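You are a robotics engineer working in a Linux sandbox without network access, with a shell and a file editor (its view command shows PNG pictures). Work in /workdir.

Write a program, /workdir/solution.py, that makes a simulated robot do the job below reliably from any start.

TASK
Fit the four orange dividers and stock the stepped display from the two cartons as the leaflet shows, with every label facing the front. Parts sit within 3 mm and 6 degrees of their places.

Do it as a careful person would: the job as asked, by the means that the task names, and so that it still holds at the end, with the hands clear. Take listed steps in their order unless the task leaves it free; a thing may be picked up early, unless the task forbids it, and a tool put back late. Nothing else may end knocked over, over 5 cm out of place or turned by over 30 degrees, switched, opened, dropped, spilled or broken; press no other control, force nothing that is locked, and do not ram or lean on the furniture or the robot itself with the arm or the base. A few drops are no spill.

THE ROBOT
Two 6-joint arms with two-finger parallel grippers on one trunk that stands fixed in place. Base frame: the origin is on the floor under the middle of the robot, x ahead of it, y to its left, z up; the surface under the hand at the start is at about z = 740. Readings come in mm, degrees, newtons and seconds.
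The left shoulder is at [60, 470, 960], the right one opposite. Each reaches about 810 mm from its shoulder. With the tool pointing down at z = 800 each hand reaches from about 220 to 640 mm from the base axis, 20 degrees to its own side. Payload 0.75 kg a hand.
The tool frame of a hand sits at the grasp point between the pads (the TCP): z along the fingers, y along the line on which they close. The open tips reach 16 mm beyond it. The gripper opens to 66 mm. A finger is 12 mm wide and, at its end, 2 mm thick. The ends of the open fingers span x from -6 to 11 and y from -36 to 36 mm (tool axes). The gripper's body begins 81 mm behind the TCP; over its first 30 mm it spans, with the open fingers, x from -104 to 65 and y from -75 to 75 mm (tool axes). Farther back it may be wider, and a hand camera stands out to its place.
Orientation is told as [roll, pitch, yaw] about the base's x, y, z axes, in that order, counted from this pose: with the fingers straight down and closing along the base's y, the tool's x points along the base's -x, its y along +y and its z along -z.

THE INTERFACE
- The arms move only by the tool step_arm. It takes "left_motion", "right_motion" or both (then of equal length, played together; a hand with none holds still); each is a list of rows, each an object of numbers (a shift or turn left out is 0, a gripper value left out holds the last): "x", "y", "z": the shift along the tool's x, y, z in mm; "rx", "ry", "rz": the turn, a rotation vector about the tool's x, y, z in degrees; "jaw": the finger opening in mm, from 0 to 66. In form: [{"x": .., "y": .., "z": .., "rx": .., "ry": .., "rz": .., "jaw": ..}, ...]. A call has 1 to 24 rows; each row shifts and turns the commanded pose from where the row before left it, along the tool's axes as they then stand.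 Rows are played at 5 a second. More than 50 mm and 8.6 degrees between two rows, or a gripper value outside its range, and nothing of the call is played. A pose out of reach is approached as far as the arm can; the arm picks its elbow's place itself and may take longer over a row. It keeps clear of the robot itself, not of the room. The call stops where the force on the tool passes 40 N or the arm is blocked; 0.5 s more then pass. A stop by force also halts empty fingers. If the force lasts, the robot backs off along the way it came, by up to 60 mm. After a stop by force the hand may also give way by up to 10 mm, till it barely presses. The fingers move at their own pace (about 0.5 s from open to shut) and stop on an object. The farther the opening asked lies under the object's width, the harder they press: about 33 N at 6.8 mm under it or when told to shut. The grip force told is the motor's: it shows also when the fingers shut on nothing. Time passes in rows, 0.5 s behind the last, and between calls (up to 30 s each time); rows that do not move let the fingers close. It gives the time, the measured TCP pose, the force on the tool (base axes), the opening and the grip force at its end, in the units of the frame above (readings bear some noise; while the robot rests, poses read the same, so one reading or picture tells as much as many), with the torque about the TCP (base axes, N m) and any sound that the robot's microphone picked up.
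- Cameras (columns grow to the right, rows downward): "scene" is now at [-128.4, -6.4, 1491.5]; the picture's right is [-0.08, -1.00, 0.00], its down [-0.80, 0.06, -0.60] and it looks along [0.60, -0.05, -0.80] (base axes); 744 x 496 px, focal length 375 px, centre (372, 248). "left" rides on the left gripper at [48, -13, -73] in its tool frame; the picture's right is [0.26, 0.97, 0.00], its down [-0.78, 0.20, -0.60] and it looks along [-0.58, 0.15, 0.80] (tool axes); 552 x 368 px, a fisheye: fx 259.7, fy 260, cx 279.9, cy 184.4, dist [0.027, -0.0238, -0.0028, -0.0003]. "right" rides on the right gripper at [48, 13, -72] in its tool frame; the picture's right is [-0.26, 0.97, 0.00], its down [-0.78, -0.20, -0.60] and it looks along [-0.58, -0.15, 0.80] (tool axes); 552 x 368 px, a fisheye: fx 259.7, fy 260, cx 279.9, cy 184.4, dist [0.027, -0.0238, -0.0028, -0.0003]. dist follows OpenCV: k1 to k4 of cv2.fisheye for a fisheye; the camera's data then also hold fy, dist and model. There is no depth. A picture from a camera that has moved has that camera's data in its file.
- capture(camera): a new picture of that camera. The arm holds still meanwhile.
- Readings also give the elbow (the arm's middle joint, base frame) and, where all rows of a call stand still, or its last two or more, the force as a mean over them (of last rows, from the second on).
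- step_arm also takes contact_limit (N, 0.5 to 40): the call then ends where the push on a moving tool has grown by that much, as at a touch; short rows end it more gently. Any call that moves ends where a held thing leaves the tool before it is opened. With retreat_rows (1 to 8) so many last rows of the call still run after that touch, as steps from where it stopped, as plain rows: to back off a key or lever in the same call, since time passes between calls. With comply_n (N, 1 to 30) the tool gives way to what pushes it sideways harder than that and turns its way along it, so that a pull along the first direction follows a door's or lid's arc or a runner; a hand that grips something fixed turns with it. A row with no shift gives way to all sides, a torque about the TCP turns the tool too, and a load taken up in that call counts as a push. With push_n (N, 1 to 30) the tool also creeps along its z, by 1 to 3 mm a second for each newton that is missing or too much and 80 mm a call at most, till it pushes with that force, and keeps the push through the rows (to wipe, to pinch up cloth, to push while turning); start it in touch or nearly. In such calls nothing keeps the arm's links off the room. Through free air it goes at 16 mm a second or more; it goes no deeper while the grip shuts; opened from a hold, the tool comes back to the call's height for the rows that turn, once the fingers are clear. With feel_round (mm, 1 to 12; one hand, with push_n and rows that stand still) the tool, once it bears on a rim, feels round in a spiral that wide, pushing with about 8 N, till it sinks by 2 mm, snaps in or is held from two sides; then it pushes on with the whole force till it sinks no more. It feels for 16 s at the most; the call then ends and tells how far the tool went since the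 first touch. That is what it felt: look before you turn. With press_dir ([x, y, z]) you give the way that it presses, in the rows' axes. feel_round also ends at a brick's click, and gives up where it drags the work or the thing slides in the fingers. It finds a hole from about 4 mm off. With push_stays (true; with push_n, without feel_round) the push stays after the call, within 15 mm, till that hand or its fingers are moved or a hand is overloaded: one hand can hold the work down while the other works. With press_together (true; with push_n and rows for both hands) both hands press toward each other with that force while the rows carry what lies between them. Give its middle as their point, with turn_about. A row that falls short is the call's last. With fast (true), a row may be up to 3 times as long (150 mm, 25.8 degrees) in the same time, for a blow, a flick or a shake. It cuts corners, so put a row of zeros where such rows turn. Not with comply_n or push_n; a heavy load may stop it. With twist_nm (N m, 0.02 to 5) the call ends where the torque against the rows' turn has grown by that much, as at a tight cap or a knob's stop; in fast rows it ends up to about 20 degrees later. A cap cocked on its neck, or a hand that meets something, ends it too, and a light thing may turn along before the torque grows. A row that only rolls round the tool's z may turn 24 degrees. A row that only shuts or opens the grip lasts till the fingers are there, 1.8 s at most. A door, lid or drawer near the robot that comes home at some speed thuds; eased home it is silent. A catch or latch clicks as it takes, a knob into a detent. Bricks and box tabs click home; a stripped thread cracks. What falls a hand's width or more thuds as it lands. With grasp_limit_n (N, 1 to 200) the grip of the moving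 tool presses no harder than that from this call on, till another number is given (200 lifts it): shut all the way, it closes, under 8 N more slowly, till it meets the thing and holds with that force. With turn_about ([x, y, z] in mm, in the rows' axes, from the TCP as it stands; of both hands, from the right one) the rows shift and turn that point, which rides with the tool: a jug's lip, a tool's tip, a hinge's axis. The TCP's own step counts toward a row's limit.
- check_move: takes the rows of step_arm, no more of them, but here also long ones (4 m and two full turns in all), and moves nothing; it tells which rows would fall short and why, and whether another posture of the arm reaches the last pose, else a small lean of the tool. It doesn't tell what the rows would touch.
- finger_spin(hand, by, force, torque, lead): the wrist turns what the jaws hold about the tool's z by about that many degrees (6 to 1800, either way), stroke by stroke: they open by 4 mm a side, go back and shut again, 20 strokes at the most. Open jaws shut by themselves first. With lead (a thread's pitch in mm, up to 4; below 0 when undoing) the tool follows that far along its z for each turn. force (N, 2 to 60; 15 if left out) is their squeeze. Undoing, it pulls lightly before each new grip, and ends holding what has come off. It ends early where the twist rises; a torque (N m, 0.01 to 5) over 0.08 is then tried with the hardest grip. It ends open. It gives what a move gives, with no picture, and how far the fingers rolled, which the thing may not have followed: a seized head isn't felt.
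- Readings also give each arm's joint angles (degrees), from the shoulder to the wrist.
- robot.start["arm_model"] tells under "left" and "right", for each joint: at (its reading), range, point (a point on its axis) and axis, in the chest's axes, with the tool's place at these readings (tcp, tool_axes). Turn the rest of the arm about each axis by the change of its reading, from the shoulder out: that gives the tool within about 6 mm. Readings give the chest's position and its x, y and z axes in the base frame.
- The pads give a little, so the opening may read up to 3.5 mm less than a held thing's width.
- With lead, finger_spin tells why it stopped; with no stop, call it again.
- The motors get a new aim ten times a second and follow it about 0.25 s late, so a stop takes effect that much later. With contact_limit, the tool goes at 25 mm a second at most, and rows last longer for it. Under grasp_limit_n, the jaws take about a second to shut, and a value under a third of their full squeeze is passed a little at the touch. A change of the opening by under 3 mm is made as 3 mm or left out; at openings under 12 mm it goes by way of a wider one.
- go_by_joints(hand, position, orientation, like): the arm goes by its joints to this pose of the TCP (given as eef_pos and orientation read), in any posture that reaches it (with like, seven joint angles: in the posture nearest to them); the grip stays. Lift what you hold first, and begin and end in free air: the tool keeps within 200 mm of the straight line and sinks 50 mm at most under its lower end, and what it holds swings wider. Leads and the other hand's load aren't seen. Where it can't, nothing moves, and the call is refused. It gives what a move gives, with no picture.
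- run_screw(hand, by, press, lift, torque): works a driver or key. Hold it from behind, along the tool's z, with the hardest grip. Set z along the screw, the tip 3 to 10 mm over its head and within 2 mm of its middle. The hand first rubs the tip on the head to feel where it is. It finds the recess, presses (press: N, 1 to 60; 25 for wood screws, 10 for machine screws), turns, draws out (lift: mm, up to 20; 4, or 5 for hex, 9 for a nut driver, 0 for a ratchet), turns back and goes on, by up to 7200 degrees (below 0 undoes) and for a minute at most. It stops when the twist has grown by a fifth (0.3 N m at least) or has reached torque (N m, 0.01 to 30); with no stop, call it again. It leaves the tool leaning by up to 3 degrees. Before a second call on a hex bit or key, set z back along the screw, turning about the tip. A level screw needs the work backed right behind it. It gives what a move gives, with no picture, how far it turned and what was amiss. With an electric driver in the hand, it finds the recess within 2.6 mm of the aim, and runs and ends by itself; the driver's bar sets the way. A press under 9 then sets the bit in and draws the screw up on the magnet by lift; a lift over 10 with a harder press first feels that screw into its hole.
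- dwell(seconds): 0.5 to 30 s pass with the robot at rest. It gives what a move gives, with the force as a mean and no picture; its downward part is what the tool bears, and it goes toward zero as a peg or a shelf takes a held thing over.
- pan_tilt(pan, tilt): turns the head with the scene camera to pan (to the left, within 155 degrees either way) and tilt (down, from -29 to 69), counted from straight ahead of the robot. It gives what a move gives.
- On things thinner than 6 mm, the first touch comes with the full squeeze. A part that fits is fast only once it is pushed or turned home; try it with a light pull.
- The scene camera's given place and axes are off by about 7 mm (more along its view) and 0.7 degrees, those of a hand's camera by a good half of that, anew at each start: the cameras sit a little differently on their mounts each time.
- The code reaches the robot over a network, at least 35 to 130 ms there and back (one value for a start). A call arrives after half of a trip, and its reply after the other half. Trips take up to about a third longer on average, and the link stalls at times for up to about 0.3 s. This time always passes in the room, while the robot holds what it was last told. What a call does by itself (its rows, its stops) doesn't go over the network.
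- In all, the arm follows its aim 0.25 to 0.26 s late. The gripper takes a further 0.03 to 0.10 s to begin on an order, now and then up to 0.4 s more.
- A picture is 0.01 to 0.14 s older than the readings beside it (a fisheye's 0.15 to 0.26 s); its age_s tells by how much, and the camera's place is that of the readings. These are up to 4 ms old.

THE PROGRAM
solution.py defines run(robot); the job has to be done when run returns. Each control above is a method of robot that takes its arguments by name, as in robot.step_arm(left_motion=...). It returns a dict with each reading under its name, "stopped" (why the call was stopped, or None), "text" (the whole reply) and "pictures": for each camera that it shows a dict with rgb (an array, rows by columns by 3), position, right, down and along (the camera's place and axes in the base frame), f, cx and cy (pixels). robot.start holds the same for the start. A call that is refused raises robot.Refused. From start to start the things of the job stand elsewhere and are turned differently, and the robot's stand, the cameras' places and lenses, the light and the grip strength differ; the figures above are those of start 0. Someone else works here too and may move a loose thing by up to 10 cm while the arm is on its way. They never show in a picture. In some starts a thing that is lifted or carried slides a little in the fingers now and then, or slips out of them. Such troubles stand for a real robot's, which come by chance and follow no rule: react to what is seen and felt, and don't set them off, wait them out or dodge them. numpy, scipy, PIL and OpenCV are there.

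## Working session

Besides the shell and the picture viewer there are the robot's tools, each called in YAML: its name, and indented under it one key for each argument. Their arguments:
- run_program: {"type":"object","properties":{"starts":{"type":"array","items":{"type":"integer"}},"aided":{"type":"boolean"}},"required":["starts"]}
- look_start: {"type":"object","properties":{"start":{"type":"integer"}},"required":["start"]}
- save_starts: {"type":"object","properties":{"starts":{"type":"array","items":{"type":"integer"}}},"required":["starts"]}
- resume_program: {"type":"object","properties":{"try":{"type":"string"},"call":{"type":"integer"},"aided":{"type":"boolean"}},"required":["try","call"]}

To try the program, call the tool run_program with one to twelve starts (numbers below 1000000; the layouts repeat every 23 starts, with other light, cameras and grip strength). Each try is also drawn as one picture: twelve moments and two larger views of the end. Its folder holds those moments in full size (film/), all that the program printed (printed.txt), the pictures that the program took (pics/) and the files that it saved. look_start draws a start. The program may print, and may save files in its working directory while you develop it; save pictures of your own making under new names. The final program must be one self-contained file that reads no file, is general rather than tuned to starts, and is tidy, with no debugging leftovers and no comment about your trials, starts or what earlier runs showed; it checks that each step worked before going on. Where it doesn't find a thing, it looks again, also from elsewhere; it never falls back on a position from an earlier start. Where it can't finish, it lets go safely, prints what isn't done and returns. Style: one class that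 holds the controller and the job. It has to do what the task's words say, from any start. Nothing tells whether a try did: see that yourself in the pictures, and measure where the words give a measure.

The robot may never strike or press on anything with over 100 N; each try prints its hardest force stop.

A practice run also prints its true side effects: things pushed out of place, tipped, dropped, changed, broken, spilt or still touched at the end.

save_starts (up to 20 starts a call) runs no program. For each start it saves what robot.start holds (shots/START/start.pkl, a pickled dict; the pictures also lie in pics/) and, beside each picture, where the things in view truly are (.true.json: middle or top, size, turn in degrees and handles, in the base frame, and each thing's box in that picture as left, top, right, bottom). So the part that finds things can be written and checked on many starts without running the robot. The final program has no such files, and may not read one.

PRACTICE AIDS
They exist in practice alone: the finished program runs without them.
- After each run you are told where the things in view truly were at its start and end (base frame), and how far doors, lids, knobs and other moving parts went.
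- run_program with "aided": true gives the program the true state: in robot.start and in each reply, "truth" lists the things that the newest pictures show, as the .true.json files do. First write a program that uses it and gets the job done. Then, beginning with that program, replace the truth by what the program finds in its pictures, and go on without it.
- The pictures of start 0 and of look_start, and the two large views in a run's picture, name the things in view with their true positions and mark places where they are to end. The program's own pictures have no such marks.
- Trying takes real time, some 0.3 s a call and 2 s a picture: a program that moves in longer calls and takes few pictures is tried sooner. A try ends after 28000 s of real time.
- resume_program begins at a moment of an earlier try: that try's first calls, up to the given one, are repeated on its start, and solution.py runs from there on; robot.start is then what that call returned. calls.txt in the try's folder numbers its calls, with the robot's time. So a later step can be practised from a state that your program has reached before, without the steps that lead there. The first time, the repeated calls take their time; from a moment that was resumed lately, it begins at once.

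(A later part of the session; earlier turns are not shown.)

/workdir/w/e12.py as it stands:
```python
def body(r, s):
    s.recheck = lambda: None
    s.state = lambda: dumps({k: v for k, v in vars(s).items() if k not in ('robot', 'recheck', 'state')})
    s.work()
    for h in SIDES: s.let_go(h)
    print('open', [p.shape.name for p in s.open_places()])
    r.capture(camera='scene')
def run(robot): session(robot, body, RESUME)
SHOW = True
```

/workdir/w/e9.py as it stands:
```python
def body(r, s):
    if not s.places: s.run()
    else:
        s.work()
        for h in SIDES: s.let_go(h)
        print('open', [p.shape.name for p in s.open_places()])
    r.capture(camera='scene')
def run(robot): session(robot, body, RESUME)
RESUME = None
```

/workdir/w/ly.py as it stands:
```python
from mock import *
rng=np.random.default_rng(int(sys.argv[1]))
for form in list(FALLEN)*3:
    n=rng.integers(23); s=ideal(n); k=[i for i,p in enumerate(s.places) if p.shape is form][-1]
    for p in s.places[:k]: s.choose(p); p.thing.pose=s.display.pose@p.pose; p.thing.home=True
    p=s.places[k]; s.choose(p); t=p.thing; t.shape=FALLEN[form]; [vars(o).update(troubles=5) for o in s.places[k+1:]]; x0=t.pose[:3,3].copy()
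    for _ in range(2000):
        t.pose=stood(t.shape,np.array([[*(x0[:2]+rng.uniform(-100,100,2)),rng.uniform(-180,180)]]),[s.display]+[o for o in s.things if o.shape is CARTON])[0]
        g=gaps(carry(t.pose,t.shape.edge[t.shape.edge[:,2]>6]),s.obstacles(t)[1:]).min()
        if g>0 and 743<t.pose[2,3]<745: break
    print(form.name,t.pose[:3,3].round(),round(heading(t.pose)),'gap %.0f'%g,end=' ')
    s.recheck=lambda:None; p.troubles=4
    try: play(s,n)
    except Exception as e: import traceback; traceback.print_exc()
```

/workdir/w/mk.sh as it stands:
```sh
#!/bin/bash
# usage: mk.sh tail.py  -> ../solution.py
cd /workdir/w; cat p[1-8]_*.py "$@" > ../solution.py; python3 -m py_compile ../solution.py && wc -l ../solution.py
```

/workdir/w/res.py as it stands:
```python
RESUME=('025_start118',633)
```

resume_program:
  try: "025_start118"
  call: 633
  aided: true

```text
start 118: the program ran to its end; ended at 1606 s after 116 calls; force stops 0; side effects: none; picture: runs/027_start118/film.png
truly, at the start (base frame, mm): shelf divider middle [388.0, -100.0, 772.0], turned -77.0 degrees; shelf divider middle [399.0, -149.0, 772.0], turned -77.0 degrees; shelf divider middle [411.0, -198.0, 772.0], turned -77.0 degrees; shelf divider middle [423.0, -246.0, 772.0], turned -77.0 degrees; baby talc bottle middle [564.0, 376.0, 828.0], turned -34.0 degrees; baby talc bottle middle [599.0, 287.0, 828.0], turned -119.0 degrees; body spray can middle [652.0, -447.0, 808.0], turned -24.0 degrees; body spray can middle [661.0, -537.0, 808.0], turned -129.0 degrees; blue gel bottle middle [577.0, -546.0, 812.0], turned -14.0 degrees; mint toothpaste box middle [497.0, 301.0, 761.0], turned -65.0 degrees; mint toothpaste box middle [427.0, 274.0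, 761.0], turned -74.0 degrees; cotton swab tub middle [567.0, -456.0, 787.0], turned -149.0 degrees; cotton swab tub middle [492.0, -555.0, 787.0], turned -44.0 degrees; school glue bottle middle [483.0, -465.0, 798.0], turned -139.0 degrees; divider rest middle [405.0, -173.0, 752.0], turned -77.0 degrees; shallow carton middle [572.0, -501.0, 757.0], turned -84.0 degrees
truly, at the end (base frame, mm): shelf divider middle [649.0, -68.0, 810.0], turned -90.0 degrees; shelf divider middle [649.0, -227.0, 810.0], turned -90.0 degrees; shelf divider middle [561.0, -69.0, 776.0], turned -90.0 degrees; shelf divider middle [561.0, -227.0, 776.0], turned -90.0 degrees; baby talc bottle middle [648.0, 68.0, 870.0], turned -90.0 degrees; baby talc bottle middle [649.0, -20.0, 870.0], turned -90.0 degrees; body spray can middle [649.0, -109.0, 850.0], turned -89.0 degrees; body spray can middle [649.0, -184.0, 850.0], turned -89.0 degrees; blue gel bottle middle [649.0, -273.0, 854.0], turned -91.0 degrees; mint toothpaste box middle [561.0, 25.0, 769.0], turned -90.0 degrees; mint toothpaste box middle [561.0, 24.0, 802.0], turned -91.0 degrees; cotton swab tub middle [561.0, -110.0, 795.0], turned -90.0 degrees; cotton swab tub middle [561.0, -186.0, 795.0], turned -90.0 degrees; school glue bottle middle [561.0, -273.0, 806.0], turned -89.0 degrees; shallow carton middle [572.0, -501.0, 757.0], turned -84.0 degrees
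 0.1]
   #683 held jaw 53.6 m 0.59 l 0.00 moved [ 0.   0.1  0.2 -0.4  0.1  0.1] lean 90.1 true-est [-2.9 -3.3  4.7] yaw -49.1 tilt 1 z0 743
     hop [0.2 0.5 1.1] [0.1 0.  0.1]
   #689 look tub True m 0.62 l 0.79 true-est [-3.6 -0.4 -0.4] yaw 0.9 tilt 0 z0 740 
#689 leg tub right pitch 24 az 20 [-2.68 -0.97 85.39] to [ 565. -183.  750.] True 0.2 t 857
   #695 look tub True m 0.72 l 0.79 true-est [-2.3 -2.9  2.3] yaw 0.6 tilt 0 z0 740 
     reach [-0.2 -1.1 -0.7]
   #699 held jaw 54.1 first moved [-0.  -0.1  0.  -0.3 -0.   0.2] lean 0.3 true-est [-2.2 -2.4  2.3] yaw 0.7 tilt 0 z0 740
   #703 held jaw 54.1 m 0.56 l 0.79 moved [ 1.2  0.7  0.4 -0.3  0.2  0.1] lean 1.2 true-est [-3.7 -2.3  2.7] yaw 0.2 tilt 1 z0 797
     hop [ 1.1 -0.7  1.1] [-0.1  0.1  0.1]
     hop [-1.1 -2.6 -1.5] [ 0.2  0.5 -0.2]
     hop [ 0.5 -1.1 -0.8] [-0.  -0.  -0.2]
     hop [-0.   0.7  0.4] [-0.  -0.1  0.1]
   #710 held jaw 54.1 m 0.56 l 0.78 moved [-0.9 -0.5 -0.3  0.2 -0.2 -0. ] lean 0.1 true-est [-3.9 -1.7  2.5] yaw 0.2 tilt 1 z0 753
     hop [-1.   1.3 -0.1] [ 0.  -0.2  0.1]
     hop [1.2 1.6 1.1] [ 0.1 -0.4  0.4]
     hop [-1.3  0.2 -1.2] [-0.1  0.1 -0.1]
     hop [0.1 0.9 1.3] [0.1 0.1 0.1]
   #715 held jaw 54.1 m 0.50 l 0.78 moved [-0.   0.1  0.1 -0.1 -0.3  0. ] lean 0.3 true-est [-4.  -1.4  2.1] yaw 0.2 tilt 1 z0 752
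     hop [-0.3  0.5  1.6] [0.1 0.1 0.1]
   #719 look tub True m 0.63 l 0.76 true-est [-3.7 -1.9  2.2] yaw 0.7 tilt 0 z0 752 OFF [-0.3 -1.  -0.4 -0.6]
   #722 look glue True m 0.47 l 0.76 true-est [-4.6  0.1  2. ] yaw -1.0 tilt 0 z0 744 
#722 leg glue right pitch 24 az -30 [-3.87  2.24 96.05] to [ 565. -269.  750.] True 0.2 t 937
   #726 look glue True m 0.55 l 0.85 true-est [-4.3  1.5  2.5] yaw 0.7 tilt 0 z0 744 
     reach [ 1.1  0.3 -0.8]
   #730 held jaw 16.8 first moved [ 0.   0.1  0.  -0.4  0.   0.2] lean 0.4 true-est [-3.6  1.6  3.5] yaw 0.7 tilt 0 z0 744
   #734 held jaw 16.8 m 0.63 l 0.86 moved [ 1.1  1.  -0.3  0.   0.5  0.1] lean 0.9 true-est [-4.3 -1.9  3.1] yaw 0.6 tilt 1 z0 794
     hop [-0.7  0.4 -0.6] [-0.1  0.2 -0.3]
     hop [-1.6  1.1  1.3] [0.1 0.2 0.4]
     hop [ 1.5 -0.4  0.7] [-0.  -0.3  0.2]
     hop [0.4 1.1 1.7] [ 0.3 -0.1 -0.4]
   #741 held jaw 16.8 m 0.66 l 0.84 moved [-0.   0.2 -0.3  0.  -0.   0.1] lean 0.3 true-est [-4.5 -1.3  2.4] yaw 0.9 tilt 1 z0 752
     hop [0.3 0.9 1.5] [ 0.3 -0.1 -0.4]
   #745 look glue True m 0.54 l 0.88 true-est [-3.5 -2.6  1.1] yaw 0.2 tilt 0 z0 752 OFF [-0.3 -1.3  0.   0.9]
open []
calls 749 time 994
 legs 4
```

```bash
cd /workdir/w; grep -v '^     hop\|^     reach' ../runs/027_start118/trace.txt | head -24 | cut -c1-160
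```

```text
#633 survey box 3 box 4 tub_L [ 600. -437.  743.] glue 5 box [ 413. -173.  739.]
   #649 look tub True m 0.69 l 0.00 true-est [-3.7 -0.1  1.9] yaw 179.8 tilt 90 z0 734 
#649 leg tub right pitch 28 az 42 [-1.97 -4.21 35.51] to [300.   0. 739.] False 12.1 t 768
   #652 look tub True m 0.65 l 0.00 true-est [-4.1  1.2  3.1] yaw 179.7 tilt 90 z0 734 
   #656 held jaw 53.7 first moved [-0.   0.1 -0.   0.  -0.   0. ] lean 0.0 true-est [-4.1  1.5  3.2] yaw 179.7 tilt 90 z0 734
   #660 held jaw 53.7 m 0.55 l 0.75 moved [ 0.2 -0.  -0.2  0.1  0.   0.1] lean 0.2 true-est [-2.5 -2.2  3.3] yaw 179.5 tilt 90 z0 777
   #664 held jaw 53.8 m 0.49 l 0.74 moved [ 0.   0.1  0.   0.  -0.1 -0.1] lean 0.5 true-est [-2.5 -1.9  2.5] yaw 179.5 tilt 90 z0 733
#666 leg tub left pitch 35 az 40 [ 2.41 -0.   34.97] to [279. -18. 782.] True 0.4 t 801
   #670 look tub True m 0.63 l 0.00 true-est [-1.8 -0.8  0.8] yaw 179.9 tilt 90 z0 731 
   #675 held jaw 53.6 first moved [ 0.   0.1  0.1 -0.  -0.   0. ] lean 0.1 true-est [-1.2 -1.1 -0.2] yaw 179.9 tilt 90 z0 730
   #679 held jaw 53.6 m 0.56 l 0.00 moved [ 1.4  0.   2.   0.3 -2.2  0.4] lean 87.6 true-est [-3.  -3.5  3.7] yaw 112.0 tilt 2 z0 786
   #683 held jaw 53.6 m 0.59 l 0.00 moved [ 0.   0.1  0.2 -0.4  0.1  0.1] lean 90.1 true-est [-2.9 -3.3  4.7] yaw -49.1 tilt 1 z0 743
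   #689 look tub True m 0.62 l 0.79 true-est [-3.6 -0.4 -0.4] yaw 0.9 tilt 0 z0 740 
#689 leg tub right pitch 24 az 20 [-2.68 -0.97 85.39] to [ 565. -183.  750.] True 0.2 t 857
   #695 look tub True m 0.72 l 0.79 true-est [-2.3 -2.9  2.3] yaw 0.6 tilt 0 z0 740 
   #699 held jaw 54.1 first moved [-0.  -0.1  0.  -0.3 -0.   0.2] lean 0.3 true-est [-2.2 -2.4  2.3] yaw 0.7 tilt 0 z0 740
   #703 held jaw 54.1 m 0.56 l 0.79 moved [ 1.2  0.7  0.4 -0.3  0.2  0.1] lean 1.2 true-est [-3.7 -2.3  2.7] yaw 0.2 tilt 1 z0 797
   #710 held jaw 54.1 m 0.56 l 0.78 moved [-0.9 -0.5 -0.3  0.2 -0.2 -0. ] lean 0.1 true-est [-3.9 -1.7  2.5] yaw 0.2 tilt 1 z0 753
   #715 held jaw 54.1 m 0.50 l 0.78 moved [-0.   0.1  0.1 -0.1 -0.3  0. ] lean 0.3 true-est [-4.  -1.4  2.1] yaw 0.2 tilt 1 z0 752
   #719 look tub True m 0.63 l 0.76 true-est [-3.7 -1.9  2.2] yaw 0.7 tilt 0 z0 752 OFF [-0.3 -1.  -0.4 -0.6]
   #722 look glue True m 0.47 l 0.76 true-est [-4.6  0.1  2. ] yaw -1.0 tilt 0 z0 744 
#722 leg glue right pitch 24 az -30 [-3.87  2.24 96.05] to [ 565. -269.  750.] True 0.2 t 937
   #726 look glue True m 0.55 l 0.85 true-est [-4.3  1.5  2.5] yaw 0.7 tilt 0 z0 744 
   #730 held jaw 16.8 first moved [ 0.   0.1  0.  -0.4  0.   0.2] lean 0.4 true-est [-3.6  1.6  3.5] yaw 0.7 tilt 0 z0 744
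```

```bash
cd /workdir/w; export OMP_NUM_THREADS=1 OPENBLAS_NUM_THREADS=1; ./mk.sh rec.py e9.py; (python3 mock.py "(2,20)" > d0.txt 2>&1 & python3 mock.py "(16,9)" > d1.txt 2>&1; wait); cat d0.txt d1.txt; python3 -c "print([(s,s%23) for s in (230,235,236,237,238,240,241,242,243,248,250,251)])"
```

```text
2014 ../solution.py
2 div:r56 div:r45 div:r53 div:r24 tal:l66 can:r24> can:r60 tal:l53 can:r24> can:r45 gel:r35 too:l24> too:l28 too:l12> too:l28 tub:r35 tub:r24 glu:r24 | open 0 calls 323 39s
20 div:r45 div:r24 div:r24 div:r12 tal:l24> tal:r53 tal:l45 can:r35 can:r24 gel:r24 too:l12> too:l28 too:l12> too:l28 tub:r24 tub:r24 glu:r24 | open 0 calls 296 40s
16 div:r60 div:l35 div:r35 div:l24 can:r24> can:l53 gel:r45 can:r24> can:l35 tal:l35 tal:l35 too:l14 too:l18 tub:r35 glu:r24 tub:r24> tub:l24 | open 0 calls 335 45s
9 div:l60 div:r35 div:l35 div:r24 can:r24> can:r53 tal:l45 can:r35 tal:l60 gel:r35 too:l14 too:l14 tub:r35 tub:r24 glu:r24 | open 0 calls 301 45s
[(230, 0), (235, 5), (236, 6), (237, 7), (238, 8), (240, 10), (241, 11), (242, 12), (243, 13), (248, 18), (250, 20), (251, 21)]
```

run_program:
  starts: [230,235,236,237,238,240,241,242,243,248,250,251]

```text
start 230: the program ran to its end; ended at 1846 s after 744 calls; force stops 0; side effects: none; picture: runs/028_start230/film.png
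truly, at the start (base frame, mm): shelf divider middle [398.0, 34.0, 772.0], turned -83.0 degrees; shelf divider middle [404.0, -16.0, 772.0], turned -83.0 degrees; shelf divider middle [410.0, -65.0, 772.0], turned -83.0 degrees; shelf divider middle [416.0, -115.0, 772.0], turned -83.0 degrees; baby talc bottle middle [623.0, 451.0, 828.0], turned -29.0 degrees; baby talc bottle middle [664.0, 366.0, 828.0], turned -114.0 degrees; body spray can middle [630.0, -338.0, 808.0], turned -21.0 degrees; body spray can middle [644.0, -427.0, 808.0], turned -126.0 degrees; blue gel bottle middle [560.0, -440.0, 812.0], turned -11.0 degrees; mint toothpaste box middle [562.0, 371.0, 761.0], turned -60.0 degrees; mint toothpaste box middle [494.0, 338.0, 761.0], turned -69.0 degrees; cotton swab tub middle [546.0, -351.0, 787.0], turned -146.0 degrees; cotton swab tub middle [475.0, -452.0, 787.0], turned -41.0 degrees; school glue bottle middle [462.0, -363.0, 798.0], turned -136.0 degrees; divider rest middle [407.0, -40.0, 752.0], turned -83.0 degrees; shallow carton middle [553.0, -395.0, 757.0], turned -81.0 degrees
truly, at the end (base frame, mm): shelf divider middle [561.0, 32.0, 776.0], turned -90.0 degrees; shelf divider middle [649.0, 32.0, 810.0], turned -90.0 degrees; shelf divider middle [648.0, -75.0, 788.0], turned -91.0 degrees; shelf divider middle [561.0, -127.0, 776.0], turned -90.0 degrees; baby talc bottle middle [649.0, 80.0, 870.0], turned -89.0 degrees; baby talc bottle middle [649.0, 168.0, 870.0], turned -90.0 degrees; body spray can middle [649.0, -11.0, 850.0], turned -90.0 degrees; body spray can middle [646.0, -88.0, 854.0], turned -88.0 degrees; blue gel bottle middle [649.0, -171.0, 854.0], turned -91.0 degrees; mint toothpaste box middle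 [561.0, 124.0, 769.0], turned -90.0 degrees; mint toothpaste box middle [561.0, 125.0, 802.0], turned -90.0 degrees; cotton swab tub middle [560.0, -85.0, 795.0], turned -90.0 degrees; cotton swab tub middle [561.0, -10.0, 795.0], turned -90.0 degrees; school glue bottle middle [561.0, -172.0, 806.0], turned -90.0 degrees; shallow carton middle [553.0, -395.0, 757.0], turned -81.0 degrees; shallow carton middle [570.0, 375.0, 757.0], turned -64.0 degrees
Looking again: the divider is not where it was.
Looking again: the divider is not where it was.
Looking again: the divider is not where it was.
Looking again: the divider is not where it was.
Looking again: the divider is not where it was.
Not done: the divider at [ 136.8 -126.9] in the display.
calls 744 time 2509
 legs 24

start 235: the program ran to its end; ended at 1520 s after 679 calls; force stops 0; side effects: none; picture: runs/028_start235/film.png
truly, at the start (base frame, mm): shelf divider middle [438.0, 14.0, 772.0], turned -110.0 degrees; shelf divider middle [421.0, -33.0, 772.0], turned -110.0 degrees; shelf divider middle [404.0, -80.0, 772.0], turned -110.0 degrees; shelf divider middle [387.0, -127.0, 772.0], turned -110.0 degrees; baby talc bottle middle [636.0, 440.0, 828.0], turned -34.0 degrees; baby talc bottle middle [669.0, 351.0, 828.0], turned -119.0 degrees; body spray can middle [704.0, -293.0, 808.0], turned -4.0 degrees; body spray can middle [743.0, -374.0, 808.0], turned -109.0 degrees; blue gel bottle middle [667.0, -411.0, 812.0], turned 6.0 degrees; mint toothpaste box middle [568.0, 366.0, 761.0], turned -65.0 degrees; mint toothpaste box middle [497.0, 340.0, 761.0], turned -74.0 degrees; cotton swab tub middle [627.0, -331.0, 787.0], turned -129.0 degrees; cotton swab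 tub middle [591.0, -449.0, 787.0], turned -24.0 degrees; school glue bottle middle [551.0, -368.0, 798.0], turned -119.0 degrees; divider rest middle [413.0, -56.0, 752.0], turned -110.0 degrees; shallow carton middle [647.0, -371.0, 757.0], turned -64.0 degrees
truly, at the end (base frame, mm): shelf divider middle [561.0, 32.0, 776.0], turned -90.0 degrees; shelf divider middle [649.0, -127.0, 810.0], turned -89.0 degrees; shelf divider middle [649.0, 32.0, 810.0], turned -90.0 degrees; shelf divider middle [561.0, -127.0, 776.0], turned -90.0 degrees; baby talc bottle middle [649.0, 81.0, 870.0], turned -89.0 degrees; baby talc bottle middle [650.0, 168.0, 870.0], turned -90.0 degrees; body spray can middle [648.0, -10.0, 850.0], turned -87.0 degrees; body spray can middle [649.0, -85.0, 850.0], turned -91.0 degrees; blue gel bottle middle [649.0, -172.0, 854.0], turned -91.0 degrees; mint toothpaste box middle [562.0, 124.0, 802.0], turned -90.0 degrees; mint toothpaste box middle [560.0, 125.0, 769.0], turned -90.0 degrees; cotton swab tub middle [562.0, -10.0, 795.0], turned -89.0 degrees; cotton swab tub middle [562.0, -85.0, 795.0], turned -90.0 degrees; school glue bottle middle [562.0, -172.0, 806.0], turned -90.0 degrees; shallow carton middle [576.0, 369.0, 757.0], turned -69.0 degrees
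calls 679 time 2092
 legs 21

start 236: the program ran to its end; ended at 1588 s after 671 calls; force stops 0; side effects: none; picture: runs/028_start236/film.png
truly, at the start (base frame, mm): shelf divider middle [426.0, 75.0, 772.0], turned -108.0 degrees; shelf divider middle [410.0, 27.0, 772.0], turned -108.0 degrees; shelf divider middle [395.0, -20.0, 772.0], turned -108.0 degrees; shelf divider middle [380.0, -68.0, 772.0], turned -108.0 degrees; baby talc bottle middle [677.0, 466.0, 828.0], turned -44.0 degrees; baby talc bottle middle [696.0, 373.0, 828.0], turned -129.0 degrees; body spray can middle [750.0, -391.0, 808.0], turned -54.0 degrees; body spray can middle [713.0, -473.0, 808.0], turned -159.0 degrees; blue gel bottle middle [635.0, -438.0, 812.0], turned -44.0 degrees; mint toothpaste box middle [598.0, 405.0, 761.0], turned -75.0 degrees; mint toothpaste box middle [524.0, 390.0, 761.0], turned -84.0 degrees; cotton swab tub middle [673.0, -356.0, 787.0], turned -179.0 degrees; cotton swab tub middle [558.0, -403.0, 787.0], turned -74.0 degrees; school glue bottle middle [595.0, -321.0, 798.0], turned -169.0 degrees; divider rest middle [403.0, 3.0, 752.0], turned -108.0 degrees
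truly, at the end (base frame, mm): shelf divider middle [561.0, 32.0, 776.0], turned -90.0 degrees; shelf divider middle [561.0, -127.0, 776.0], turned -90.0 degrees; shelf divider middle [649.0, -128.0, 810.0], turned -90.0 degrees; shelf divider middle [649.0, 33.0, 810.0], turned -90.0 degrees; baby talc bottle middle [649.0, 80.0, 870.0], turned -90.0 degrees; baby talc bottle middle [649.0, 168.0, 870.0], turned -89.0 degrees; body spray can middle [649.0, -85.0, 850.0], turned -88.0 degrees; body spray can middle [650.0, -9.0, 850.0], turned -89.0 degrees; blue gel bottle middle [649.0, -171.0, 854.0], turned -91.0 degrees; mint toothpaste box middle [561.0, 124.0, 769.0], turned -90.0 degrees; mint toothpaste box middle [561.0, 123.0, 802.0], turned -90.0 degrees; cotton swab tub middle [562.0, -10.0, 795.0], turned -90.0 degrees; cotton swab tub middle [561.0, -85.0, 795.0], turned -90.0 degrees; school glue bottle middle [561.0, -173.0, 806.0], turned -89.0 degrees; shallow carton middle [608.0, 406.0, 757.0], turned -79.0 degrees
time: 516.3
left_eef_pos: [319.0, 586.0, 1041.2]
left_orientation: [-1.6, -2.7, -2.2]
left_wrist_force: [0.1, 0.0, -0.1]
left_wrist_torque: [0.0, 0.03, -0.02]
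left_grip_width: 65.9
left_finger_force: 0.1
left_joint angles: [-26.0, -15.1, 0.0, 109.8, 2.7, 83.7, -28.5]
left_elbow: [40.8, 460.8, 1265.0]
right_eef_pos: [717.1, -478.4, 911.8]
right_orientation: [5.0, -26.2, -15.5]
right_wrist_force: [4
Looking again: the right arm stopped: stopped in row 6 (right hand): the held thing left the tool; the commanded pose is now the measured one.
calls 671 time 2175
 legs 21

start 237: the program ran to its end; ended at 1413 s after 611 calls; force stops 0; side effects: none; picture: runs/028_start237/film.png
truly, at the start (base frame, mm): shelf divider middle [436.0, 34.0, 772.0], turned -88.0 degrees; shelf divider middle [438.0, -16.0, 772.0], turned -88.0 degrees; shelf divider middle [440.0, -66.0, 772.0], turned -88.0 degrees; shelf divider middle [441.0, -116.0, 772.0], turned -88.0 degrees; baby talc bottle middle [749.0, 438.0, 828.0], turned -48.0 degrees; baby talc bottle middle [762.0, 344.0, 828.0], turned -133.0 degrees; body spray can middle [634.0, -344.0, 808.0], turned -44.0 degrees; body spray can middle [613.0, -432.0, 808.0], turned -149.0 degrees; blue gel bottle middle [530.0, -411.0, 812.0], turned -34.0 degrees; mint toothpaste box middle [666.0, 382.0, 761.0], turned -79.0 degrees; mint toothpaste box middle [591.0, 372.0, 761.0], turned -88.0 degrees; cotton swab tub middle [552.0, -324.0, 787.0], turned -169.0 degrees; cotton swab tub middle [448.0, -391.0, 787.0], turned -64.0 degrees; school glue bottle middle [469.0, -304.0, 798.0], turned -159.0 degrees; divider rest middle [439.0, -41.0, 752.0], turned -88.0 degrees
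truly, at the end (base frame, mm): shelf divider middle [561.0, 32.0, 776.0], turned -90.0 degrees; shelf divider middle [649.0, 33.0, 810.0], turned -90.0 degrees; shelf divider middle [649.0, -127.0, 810.0], turned -90.0 degrees; shelf divider middle [561.0, -127.0, 776.0], turned -90.0 degrees; baby talc bottle middle [649.0, 81.0, 870.0], turned -89.0 degrees; baby talc bottle middle [649.0, 168.0, 870.0], turned -90.0 degrees; body spray can middle [649.0, -85.0, 850.0], turned -89.0 degrees; body spray can middle [650.0, -10.0, 850.0], turned -88.0 degrees; blue gel bottle middle [649.0, -172.0, 854.0], turned -91.0 degrees; mint toothpaste box middle [561.0, 123.0, 769.0], turned -90.0 degrees; mint toothpaste box middle [560.0, 124.0, 802.0], turned -90.0 degrees; cotton swab tub middle [562.0, -11.0, 795.0], turned -89.0 degrees; cotton swab tub middle [561.0, -85.0, 795.0], turned -90.0 degrees; school glue bottle middle [560.0, -171.0, 806.0], turned -90.0 degrees; shallow carton middle [541.0, -367.0, 757.0], turned -104.0 degrees
time: 777.0
left_eef_pos: [323.7, 591.0, 1046.5]
left_orientation: [-0.1, -0.5, 1.0]
left_wrist_force: [1.5, 0.4, -0.5]
left_wrist_torque: [0.03, -0.01, 0.0]
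left_grip_width: 65.9
left_finger_force: 0.0
left_joint angles: [-24.8, -13.2, 0.0, 106.9, 0.3, 85.9, -23.9]
left_elbow: [50.1, 465.9, 1266.2]
right_eef_pos: [531.2, -409.6, 984.3]
right_orientation: [-0.7, -32.3, 76.5]
right_wrist_force: [0.
Looking again: the right arm stopped: stopped in row 5 (right hand): the held thing left the tool; the commanded pose is now the measured one.
time: 983.3
left_eef_pos: [589.2, 367.6, 864.1]
left_orientation: [15.8, -11.4, -90.3]
left_wrist_force: [-0.1, 0.5, 0.0]
left_wrist_torque: [0.0, 0.02, -0.02]
left_grip_width: 16.2
left_finger_force: 0.0
left_joint angles: [7.7, 31.9, 0.0, 83.9, 12.0, 47.5, -87.8]
left_elbow: [266.9, 441.9, 1182.9]
right_eef_pos: [315.5, -591.7, 1049.8]
right_orientation: [-2.8, 0.1, -1.6]
right_wrist_force: [1.4
Looking again: the left arm stopped: stopped in row 4 (left hand): the held thing left the tool; the commanded pose is now the measured one.
calls 611 time 1998
 legs 18

start 238: the program ran to its end; ended at 2296 s after 881 calls; force stops 0; side effects: none; picture: runs/028_start238/film.png
truly, at the start (base frame, mm): shelf divider middle [428.0, -3.0, 772.0], turned -108.0 degrees; shelf divider middle [413.0, -50.0, 772.0], turned -108.0 degrees; shelf divider middle [397.0, -98.0, 772.0], turned -108.0 degrees; shelf divider middle [381.0, -145.0, 772.0], turned -108.0 degrees; baby talc bottle middle [687.0, 454.0, 828.0], turned -44.0 degrees; baby talc bottle middle [704.0, 361.0, 828.0], turned -129.0 degrees; body spray can middle [712.0, -392.0, 808.0], turned -50.0 degrees; body spray can middle [682.0, -476.0, 808.0], turned -155.0 degrees; blue gel bottle middle [602.0, -448.0, 812.0], turned -40.0 degrees; mint toothpaste box middle [607.0, 393.0, 761.0],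 turned -75.0 degrees; mint toothpaste box middle [533.0, 379.0, 761.0], turned -84.0 degrees; cotton swab tub middle [632.0, -363.0, 787.0], turned -175.0 degrees; cotton swab tub middle [522.0, -419.0, 787.0], turned -70.0 degrees; school glue bottle middle [552.0, -335.0, 798.0], turned -165.0 degrees; divider rest middle [405.0, -74.0, 752.0], turned -108.0 degrees
truly, at the end (base frame, mm): shelf divider middle [561.0, 32.0, 776.0], turned -90.0 degrees; shelf divider middle [649.0, 32.0, 810.0], turned -90.0 degrees; shelf divider middle [645.0, -1.0, 788.0], turned 90.0 degrees; shelf divider middle [649.0, -127.0, 810.0], turned -90.0 degrees; baby talc bottle middle [649.0, 80.0, 870.0], turned -90.0 degrees; baby talc bottle middle [650.0, 168.0, 870.0], turned -90.0 degrees; body spray can middle [649.0, -85.0, 850.0], turned -90.0 degrees; body spray can middle [646.0, -15.0, 854.0], turned -89.0 degrees; blue gel bottle middle [648.0, -173.0, 854.0], turned -91.0 degrees; mint toothpaste box middle [561.0, 123.0, 769.0], turned -90.0 degrees; mint toothpaste box middle [562.0, 125.0, 802.0], turned -90.0 degrees; cotton swab tub middle [562.0, -10.0, 795.0], turned -89.0 degrees; cotton swab tub middle [560.0, -85.0, 795.0], turned -90.0 degrees; school glue bottle middle [561.0, -172.0, 806.0], turned -90.0 degrees
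Looking again: the fingers closed to 0.0 mm on the divider.
Looking again: the divider is not where it was.
Looking again: the divider is not where it was.
Looking again: the divider is not where it was.
Looking again: the divider is not where it was.
Looking again: the divider is not where it was.
Looking again: the can is not where it was.
Looking again: the can is not where it was.
Looking again: the can is not where it was.
Looking again: the can is not where it was.
Looking again: the can is not where it was.
Not done: the divider at [  48.8 -126.9] in the display.
Not done: the can at [136.1 -10.1] in the display.
calls 881 time 2889
 legs 24

start 240: the program ran to its end; ended at 1643 s after 739 calls; force stops 0; side effects: none; picture: runs/028_start240/film.png
truly, at the start (base frame, mm): shelf divider middle [450.0, 80.0, 772.0], turned -102.0 degrees; shelf divider middle [440.0, 31.0, 772.0], turned -102.0 degrees; shelf divider middle [429.0, -18.0, 772.0], turned -102.0 degrees; shelf divider middle [419.0, -67.0, 772.0], turned -102.0 degrees; baby talc bottle middle [652.0, 420.0, 828.0], turned -80.0 degrees; baby talc bottle middle [613.0, 334.0, 828.0], turned -165.0 degrees; body spray can middle [571.0, -310.0, 808.0], turned -31.0 degrees; body spray can middle [569.0, -400.0, 808.0], turned -136.0 degrees; blue gel bottle middle [484.0, -398.0, 812.0], turned -21.0 degrees; mint toothpaste box middle [552.0, 417.0, 761.0], turned -111.0 degrees; mint toothpaste box middle [484.0, 448.0, 761.0], turned -120.0 degrees; cotton swab tub middle [486.0, -308.0, 787.0], turned -156.0 degrees; cotton swab tub middle [399.0, -396.0, 787.0], turned -51.0 degrees; school glue bottle middle [401.0, -306.0, 798.0], turned -146.0 degrees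; divider rest middle [435.0, 6.0, 752.0], turned -102.0 degrees; shallow carton middle [485.0, -353.0, 757.0], turned -91.0 degrees
truly, at the end (base frame, mm): shelf divider middle [561.0, 32.0, 776.0], turned -90.0 degrees; shelf divider middle [649.0, -127.0, 810.0], turned -90.0 degrees; shelf divider middle [561.0, -127.0, 776.0], turned -90.0 degrees; shelf divider middle [649.0, 32.0, 810.0], turned -90.0 degrees; baby talc bottle middle [649.0, 168.0, 870.0], turned -90.0 degrees; baby talc bottle middle [650.0, 79.0, 870.0], turned -91.0 degrees; body spray can middle [649.0, -10.0, 850.0], turned -92.0 degrees; body spray can middle [649.0, -86.0, 850.0], turned -92.0 degrees; blue gel bottle middle [648.0, -171.0, 854.0], turned -91.0 degrees; mint toothpaste box middle [561.0, 124.0, 769.0], turned -90.0 degrees; mint toothpaste box middle [561.0, 124.0, 802.0], turned -90.0 degrees; cotton swab tub middle [561.0, -8.0, 795.0], turned -90.0 degrees; cotton swab tub middle [561.0, -84.0, 795.0], turned -89.0 degrees; school glue bottle middle [561.0, -171.0, 806.0], turned -90.0 degrees; shallow carton middle [485.0, -353.0, 757.0], turned -91.0 degrees; shallow carton middle [561.0, 413.0, 757.0], turned -115.0 degrees
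Looking again: the toothpaste cannot be brought to its place.
calls 739 time 2217
 legs 22

start 241: the program ran to its end; ended at 1777 s after 762 calls; force stops 0; side effects: none; picture: runs/028_start241/film.png
truly, at the start (base frame, mm): shelf divider middle [429.0, -8.0, 772.0], turned -84.0 degrees; shelf divider middle [435.0, -58.0, 772.0], turned -84.0 degrees; shelf divider middle [440.0, -108.0, 772.0], turned -84.0 degrees; shelf divider middle [446.0, -157.0, 772.0], turned -84.0 degrees; baby talc bottle middle [608.0, 476.0, 828.0], turned -75.0 degrees; baby talc bottle middle [576.0, 386.0, 828.0], turned -160.0 degrees; body spray can middle [703.0, -295.0, 808.0], turned -23.0 degrees; body spray can middle [714.0, -385.0, 808.0], turned -128.0 degrees; blue gel bottle middle [629.0, -395.0, 812.0], turned -13.0 degrees; mint toothpaste box middle [508.0, 464.0, 761.0], turned -106.0 degrees; mint toothpaste box middle [438.0, 489.0, 761.0], turned -115.0 degrees; cotton swab tub middle [618.0, -306.0, 787.0], turned -148.0 degrees; cotton swab tub middle [545.0, -405.0, 787.0], turned -43.0 degrees; school glue bottle middle [534.0, -316.0, 798.0], turned -138.0 degrees; divider rest middle [437.0, -83.0, 752.0], turned -84.0 degrees
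truly, at the end (base frame, mm): shelf divider middle [561.0, 82.0, 776.0], turned -90.0 degrees; shelf divider middle [649.0, 82.0, 810.0], turned -90.0 degrees; shelf divider middle [649.0, -77.0, 810.0], turned -90.0 degrees; shelf divider middle [561.0, -77.0, 776.0], turned -90.0 degrees; baby talc bottle middle [650.0, 218.0, 870.0], turned -90.0 degrees; baby talc bottle middle [650.0, 130.0, 870.0], turned -89.0 degrees; body spray can middle [647.0, 40.0, 850.0], turned -90.0 degrees; body spray can middle [650.0, -35.0, 850.0], turned -89.0 degrees; blue gel bottle middle [649.0, -122.0, 854.0], turned -91.0 degrees; mint toothpaste box middle [562.0, 173.0, 769.0], turned -91.0 degrees; mint toothpaste box middle [561.0, 173.0, 802.0], turned -90.0 degrees; cotton swab tub middle [561.0, -36.0, 795.0], turned -90.0 degrees; cotton swab tub middle [560.0, 41.0, 795.0], turned -90.0 degrees; school glue bottle middle [561.0, -123.0, 806.0], turned -90.0 degrees; shallow carton middle [518.0, 461.0, 757.0], turned -110.0 degrees
Looking again: the toothpaste cannot be brought to its place.
calls 762 time 2325
 legs 24

start 242: the program ran to its end; ended at 1545 s after 687 calls; force stops 0; side effects: none; picture: runs/028_start242/film.png
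truly, at the start (base frame, mm): shelf divider middle [425.0, -33.0, 772.0], turned -111.0 degrees; shelf divider middle [407.0, -80.0, 772.0], turned -111.0 degrees; shelf divider middle [389.0, -127.0, 772.0], turned -111.0 degrees; shelf divider middle [372.0, -173.0, 772.0], turned -111.0 degrees; baby talc bottle middle [682.0, 372.0, 828.0], turned -46.0 degrees; baby talc bottle middle [697.0, 278.0, 828.0], turned -131.0 degrees; body spray can middle [611.0, -382.0, 808.0], turned -40.0 degrees; body spray can middle [596.0, -471.0, 808.0], turned -145.0 degrees; blue gel bottle middle [512.0, -456.0, 812.0], turned -30.0 degrees; mint toothpaste box middle [600.0, 313.0, 761.0], turned -77.0 degrees; mint toothpaste box middle [526.0, 300.0, 761.0], turned -86.0 degrees; cotton swab tub middle [527.0, -368.0, 787.0], turned -165.0 degrees; cotton swab tub middle [428.0, -442.0, 787.0], turned -60.0 degrees; school glue bottle middle [443.0, -353.0, 798.0], turned -155.0 degrees; divider rest middle [398.0, -103.0, 752.0], turned -111.0 degrees
truly, at the end (base frame, mm): shelf divider middle [561.0, -18.0, 776.0], turned -90.0 degrees; shelf divider middle [649.0, -177.0, 810.0], turned -90.0 degrees; shelf divider middle [561.0, -177.0, 776.0], turned -90.0 degrees; shelf divider middle [649.0, -17.0, 810.0], turned -90.0 degrees; baby talc bottle middle [649.0, 30.0, 870.0], turned -90.0 degrees; baby talc bottle middle [649.0, 120.0, 870.0], turned -89.0 degrees; body spray can middle [649.0, -134.0, 850.0], turned -89.0 degrees; body spray can middle [650.0, -60.0, 850.0], turned -89.0 degrees; blue gel bottle middle [650.0, -222.0, 854.0], turned -91.0 degrees; mint toothpaste box middle [562.0, 75.0, 802.0], turned -90.0 degrees; mint toothpaste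 box middle [563.0, 73.0, 769.0], turned -90.0 degrees; cotton swab tub middle [562.0, -59.0, 795.0], turned -90.0 degrees; cotton swab tub middle [562.0, -135.0, 795.0], turned -90.0 degrees; school glue bottle middle [561.0, -221.0, 806.0], turned -90.0 degrees; shallow carton middle [519.0, -412.0, 757.0], turned -100.0 degrees
calls 687 time 2149
 legs 20

start 243: the program ran to its end; ended at 1406 s after 608 calls; force stops 0; side effects: none; picture: runs/028_start243/film.png
truly, at the start (base frame, mm): shelf divider middle [412.0, 162.0, 772.0], turned -89.0 degrees; shelf divider middle [413.0, 112.0, 772.0], turned -89.0 degrees; shelf divider middle [414.0, 62.0, 772.0], turned -89.0 degrees; shelf divider middle [414.0, 12.0, 772.0], turned -89.0 degrees; baby talc bottle middle [732.0, 397.0, 828.0], turned -82.0 degrees; baby talc bottle middle [688.0, 313.0, 828.0], turned -167.0 degrees; body spray can middle [693.0, -329.0, 808.0], turned -25.0 degrees; body spray can middle [700.0, -419.0, 808.0], turned -130.0 degrees; blue gel bottle middle [615.0, -425.0, 812.0], turned -15.0 degrees; mint toothpaste box middle [631.0, 398.0, 761.0], turned -113.0 degrees; mint toothpaste box middle [564.0, 432.0, 761.0], turned -122.0 degrees; cotton swab tub middle [608.0, -336.0, 787.0], turned -150.0 degrees; cotton swab tub middle [531.0, -432.0, 787.0], turned -45.0 degrees; school glue bottle middle [524.0, -342.0, 798.0], turned -140.0 degrees; divider rest middle [413.0, 87.0, 752.0], turned -89.0 degrees
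truly, at the end (base frame, mm): shelf divider middle [561.0, 32.0, 776.0], turned -90.0 degrees; shelf divider middle [649.0, 31.0, 810.0], turned -90.0 degrees; shelf divider middle [649.0, -127.0, 810.0], turned -90.0 degrees; shelf divider middle [561.0, -127.0, 776.0], turned -90.0 degrees; baby talc bottle middle [649.0, 79.0, 870.0], turned -90.0 degrees; baby talc bottle middle [649.0, 169.0, 870.0], turned -89.0 degrees; body spray can middle [649.0, -85.0, 850.0], turned -90.0 degrees; body spray can middle [649.0, -10.0, 850.0], turned -89.0 degrees; blue gel bottle middle [650.0, -170.0, 854.0], turned -91.0 degrees; mint toothpaste box middle [561.0, 124.0, 769.0], turned -90.0 degrees; mint toothpaste box middle [562.0, 124.0, 802.0], turned -90.0 degrees; cotton swab tub middle [560.0, -84.0, 795.0], turned -90.0 degrees; cotton swab tub middle [561.0, -10.0, 795.0], turned -90.0 degrees; school glue bottle middle [560.0, -171.0, 806.0], turned -91.0 degrees
time: 1139.4
left_eef_pos: [312.2, 588.0, 1044.9]
left_orientation: [-1.6, 0.6, -0.5]
left_wrist_force: [0.0, 0.3, 0.4]
left_wrist_torque: [-0.02, -0.01, -0.02]
left_grip_width: 66.1
left_finger_force: 0.0
left_joint angles: [-25.9, -14.3, 0.0, 108.3, 1.1, 87.3, -26.5]
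left_elbow: [45.0, 462.9, 1265.1]
right_eef_pos: [518.2, -341.7, 876.1]
right_orientation: [0.6, -20.7, -61.8]
right_wrist_force: 
Looking again: the right arm stopped: stopped in row 6 (right hand): the held thing left the tool; the commanded pose is now the measured one.
calls 608 time 1970
 legs 18

start 248: the program ran to its end; ended at 2527 s after 944 calls; force stops 0; side effects: none; picture: runs/028_start248/film.png
truly, at the start (base frame, mm): shelf divider middle [430.0, 124.0, 772.0], turned -111.0 degrees; shelf divider middle [412.0, 78.0, 772.0], turned -111.0 degrees; shelf divider middle [394.0, 31.0, 772.0], turned -111.0 degrees; shelf divider middle [376.0, -16.0, 772.0], turned -111.0 degrees; baby talc bottle middle [613.0, 539.0, 828.0], turned -28.0 degrees; baby talc bottle middle [656.0, 454.0, 828.0], turned -113.0 degrees; body spray can middle [643.0, -304.0, 808.0], turned -31.0 degrees; body spray can middle [641.0, -394.0, 808.0], turned -136.0 degrees; blue gel bottle middle [556.0, -392.0, 812.0], turned -21.0 degrees; mint toothpaste box middle [553.0, 458.0, 761.0], turned -59.0 degrees; mint toothpaste box middle [486.0, 424.0, 761.0], turned -68.0 degrees; cotton swab tub middle [558.0, -302.0, 787.0], turned -156.0 degrees; cotton swab tub middle [471.0, -390.0, 787.0], turned -51.0 degrees; school glue bottle middle [473.0, -300.0, 798.0], turned -146.0 degrees; divider rest middle [403.0, 54.0, 752.0], turned -111.0 degrees; shallow carton middle [557.0, -347.0, 757.0], turned -91.0 degrees
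truly, at the end (base frame, mm): shelf divider middle [561.0, 83.0, 776.0], turned -90.0 degrees; shelf divider middle [650.0, 81.0, 810.0], turned -90.0 degrees; shelf divider middle [561.0, -77.0, 776.0], turned -90.0 degrees; shelf divider middle [649.0, -77.0, 810.0], turned -90.0 degrees; baby talc bottle middle [649.0, 217.0, 870.0], turned -89.0 degrees; baby talc bottle middle [649.0, 129.0, 870.0], turned -90.0 degrees; body spray can middle [649.0, 39.0, 850.0], turned -90.0 degrees; body spray can middle [650.0, -35.0, 850.0], turned -90.0 degrees; blue gel bottle middle [649.0, -122.0, 854.0], turned -91.0 degrees; mint toothpaste box middle [562.0, 175.0, 802.0], turned -90.0 degrees; mint toothpaste box middle [561.0, 174.0, 769.0], turned -90.0 degrees; cotton swab tub middle [561.0, -36.0, 795.0], turned -91.0 degrees; cotton swab tub middle [542.0, 41.0, 789.0], turned -113.0 degrees; school glue bottle middle [473.0, -300.0, 798.0], turned -146.0 degrees; shallow carton middle [563.0, 462.0, 757.0], turned -63.0 degrees
_joint angles: [43.0, 54.2, 0.0, 51.2, -19.3, 57.3, 52.9]
left_elbow: [263.1, 280.0, 1087.2]
right_eef_pos: [312.1, -585.5, 1038.9]
right_orientation: [0.6, 0.6, 8.2]
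right_wrist_force: [1.3, -0.
Looking again: the left arm stopped: stopped in row 5 (left hand): the held thing left the tool; the commanded pose is now the measured one.
time: 978.6
left_eef_pos: [552.7, 453.3, 866.3]
left_orientation: [14.5, -1.1, -56.9]
left_wrist_force: [-1.4, 1.4, 0.4]
left_wrist_torque: [-0.01, -0.11, -0.03]
left_grip_width: 13.7
left_finger_force: 0.0
left_joint angles: [5.2, 26.4, 0.0, 92.0, -10.5, 50.0, -45.6]
left_elbow: [246.0, 453.0, 1201.9]
right_eef_pos: [310.2, -588.2, 1041.6]
right_orientation: [-0.1, 1.4, 7.7]
right_wrist_force: [0
Looking again: the left arm stopped: stopped in row 4 (left hand): the held thing left the tool; the commanded pose is now the measured one.
time: 1065.3
left_eef_pos: [566.3, 461.5, 824.0]
left_orientation: [14.5, -12.2, -59.7]
left_wrist_force: [1.6, 0.2, -0.7]
left_wrist_torque: [-0.02, 0.1, 0.01]
left_grip_width: 12.9
left_finger_force: 0.1
left_joint angles: [-0.2, 29.8, 0.0, 96.6, 5.1, 35.1, -62.0]
left_elbow: [261.0, 471.0, 1191.0]
right_eef_pos: [315.4, -589.6, 1046.3]
right_orientation: [-0.5, 0.7, 7.6]
right_wrist_force: [3.3
Looking again: the left arm stopped: stopped in row 6 (left hand): the held thing left the tool; the commanded pose is now the measured one.
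time: 1433.9
left_eef_pos: [314.0, 586.1, 1052.3]
left_orientation: [-0.1, 0.2, 2.2]
left_wrist_force: [-0.4, -0.3, 0.4]
left_wrist_torque: [0.03, -0.03, 0.01]
left_grip_width: 66.1
left_finger_force: 0.0
left_joint angles: [-24.6, -14.9, 0.0, 107.4, 0.0, 87.8, -22.4]
left_elbow: [42.1, 462.0, 1265.0]
right_eef_pos: [563.0, 40.0, 893.8]
right_orientation: [-9.7, -45.6, 72.0]
right_wrist_force: [1.
Looking again: the right arm stopped: stopped in row 8 (right hand): the held thing left the tool; the commanded pose is now the measured one.
Looking again: the tub is not where it was.
Looking again: the tub is not where it was.
Looking again: the tub is not where it was.
Looking again: the tub is not where it was.
Looking again: the glue is not where it was.
Looking again: the glue is not where it was.
Looking again: the glue is not where it was.
Looking again: the glue is not where it was.
Looking again: the glue is not where it was.
Not done: the tub at [ 48.5 -10. ] in the display.
Not done: the glue at [  48.5 -171.1] in the display.
calls 944 time 2991
 legs 21

start 250: the program ran to its end; ended at 1500 s after 684 calls; force stops 0; side effects: none; picture: runs/028_start250/film.png
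truly, at the start (base frame, mm): shelf divider middle [374.0, -44.0, 772.0], turned -61.0 degrees; shelf divider middle [398.0, -88.0, 772.0], turned -61.0 degrees; shelf divider middle [422.0, -132.0, 772.0], turned -61.0 degrees; shelf divider middle [447.0, -175.0, 772.0], turned -61.0 degrees; baby talc bottle middle [571.0, 377.0, 828.0], turned -24.0 degrees; baby talc bottle middle [619.0, 295.0, 828.0], turned -109.0 degrees; body spray can middle [663.0, -432.0, 808.0], turned -23.0 degrees; body spray can middle [673.0, -522.0, 808.0], turned -128.0 degrees; blue gel bottle middle [589.0, -532.0, 812.0], turned -13.0 degrees; mint toothpaste box middle [516.0, 292.0, 761.0], turned -55.0 degrees; mint toothpaste box middle [452.0, 254.0, 761.0], turned -64.0 degrees; cotton swab tub middle [578.0, -442.0, 787.0], turned -148.0 degrees; cotton swab tub middle [504.0, -542.0, 787.0], turned -43.0 degrees; school glue bottle middle [494.0, -452.0, 798.0], turned -138.0 degrees; divider rest middle [410.0, -110.0, 752.0], turned -61.0 degrees; shallow carton middle [583.0, -487.0, 757.0], turned -83.0 degrees
truly, at the end (base frame, mm): shelf divider middle [649.0, -68.0, 810.0], turned -90.0 degrees; shelf divider middle [649.0, -227.0, 810.0], turned -89.0 degrees; shelf divider middle [561.0, -68.0, 776.0], turned -90.0 degrees; shelf divider middle [561.0, -227.0, 776.0], turned -90.0 degrees; baby talc bottle middle [649.0, -21.0, 870.0], turned -90.0 degrees; baby talc bottle middle [650.0, 68.0, 870.0], turned -90.0 degrees; body spray can middle [650.0, -110.0, 850.0], turned -89.0 degrees; body spray can middle [650.0, -185.0, 850.0], turned -89.0 degrees; blue gel bottle middle [648.0, -272.0, 854.0], turned -92.0 degrees; mint toothpaste box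 middle [561.0, 24.0, 769.0], turned -91.0 degrees; mint toothpaste box middle [560.0, 24.0, 802.0], turned -91.0 degrees; cotton swab tub middle [561.0, -110.0, 795.0], turned -89.0 degrees; cotton swab tub middle [561.0, -186.0, 795.0], turned -90.0 degrees; school glue bottle middle [561.0, -272.0, 806.0], turned -89.0 degrees; shallow carton middle [583.0, -487.0, 757.0], turned -83.0 degrees
calls 684 time 2101
 legs 22

start 251: the program ran to its end; ended at 1527 s after 680 calls; force stops 0; side effects: none; picture: runs/028_start251/film.png
truly, at the start (base frame, mm): shelf divider middle [450.0, 27.0, 772.0], turned -89.0 degrees; shelf divider middle [451.0, -23.0, 772.0], turned -89.0 degrees; shelf divider middle [452.0, -73.0, 772.0], turned -89.0 degrees; shelf divider middle [453.0, -123.0, 772.0], turned -89.0 degrees; baby talc bottle middle [765.0, 461.0, 828.0], turned -69.0 degrees; baby talc bottle middle [741.0, 369.0, 828.0], turned -154.0 degrees; body spray can middle [681.0, -361.0, 808.0], turned -57.0 degrees; body spray can middle [640.0, -442.0, 808.0], turned -162.0 degrees; blue gel bottle middle [565.0, -403.0, 812.0], turned -47.0 degrees; mint toothpaste box middle [666.0, 439.0, 761.0], turned -100.0 degrees; mint toothpaste box middle [594.0, 458.0, 761.0], turned -109.0 degrees; cotton swab tub middle [605.0, -323.0, 787.0], turned 178.0 degrees; cotton swab tub middle [489.0, -365.0, 787.0], turned -77.0 degrees; school glue bottle middle [529.0, -284.0, 798.0], turned -172.0 degrees; divider rest middle [452.0, -48.0, 752.0], turned -89.0 degrees
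truly, at the end (base frame, mm): shelf divider middle [561.0, 82.0, 776.0], turned -90.0 degrees; shelf divider middle [649.0, 83.0, 810.0], turned -90.0 degrees; shelf divider middle [649.0, -77.0, 810.0], turned -90.0 degrees; shelf divider middle [561.0, -77.0, 776.0], turned -90.0 degrees; baby talc bottle middle [649.0, 130.0, 870.0], turned -90.0 degrees; baby talc bottle middle [649.0, 218.0, 870.0], turned -89.0 degrees; body spray can middle [648.0, 41.0, 850.0], turned -90.0 degrees; body spray can middle [650.0, -35.0, 850.0], turned -89.0 degrees; blue gel bottle middle [650.0, -122.0, 854.0], turned -91.0 degrees; mint toothpaste box middle [561.0, 173.0, 769.0], turned -90.0 degrees; mint toothpaste box middle [562.0, 175.0, 802.0], turned -90.0 degrees; cotton swab tub middle [561.0, 41.0, 795.0], turned -89.0 degrees; cotton swab tub middle [560.0, -35.0, 795.0], turned -90.0 degrees; school glue bottle middle [561.0, -121.0, 806.0], turned -91.0 degrees
calls 680 time 2097
 legs 22
```

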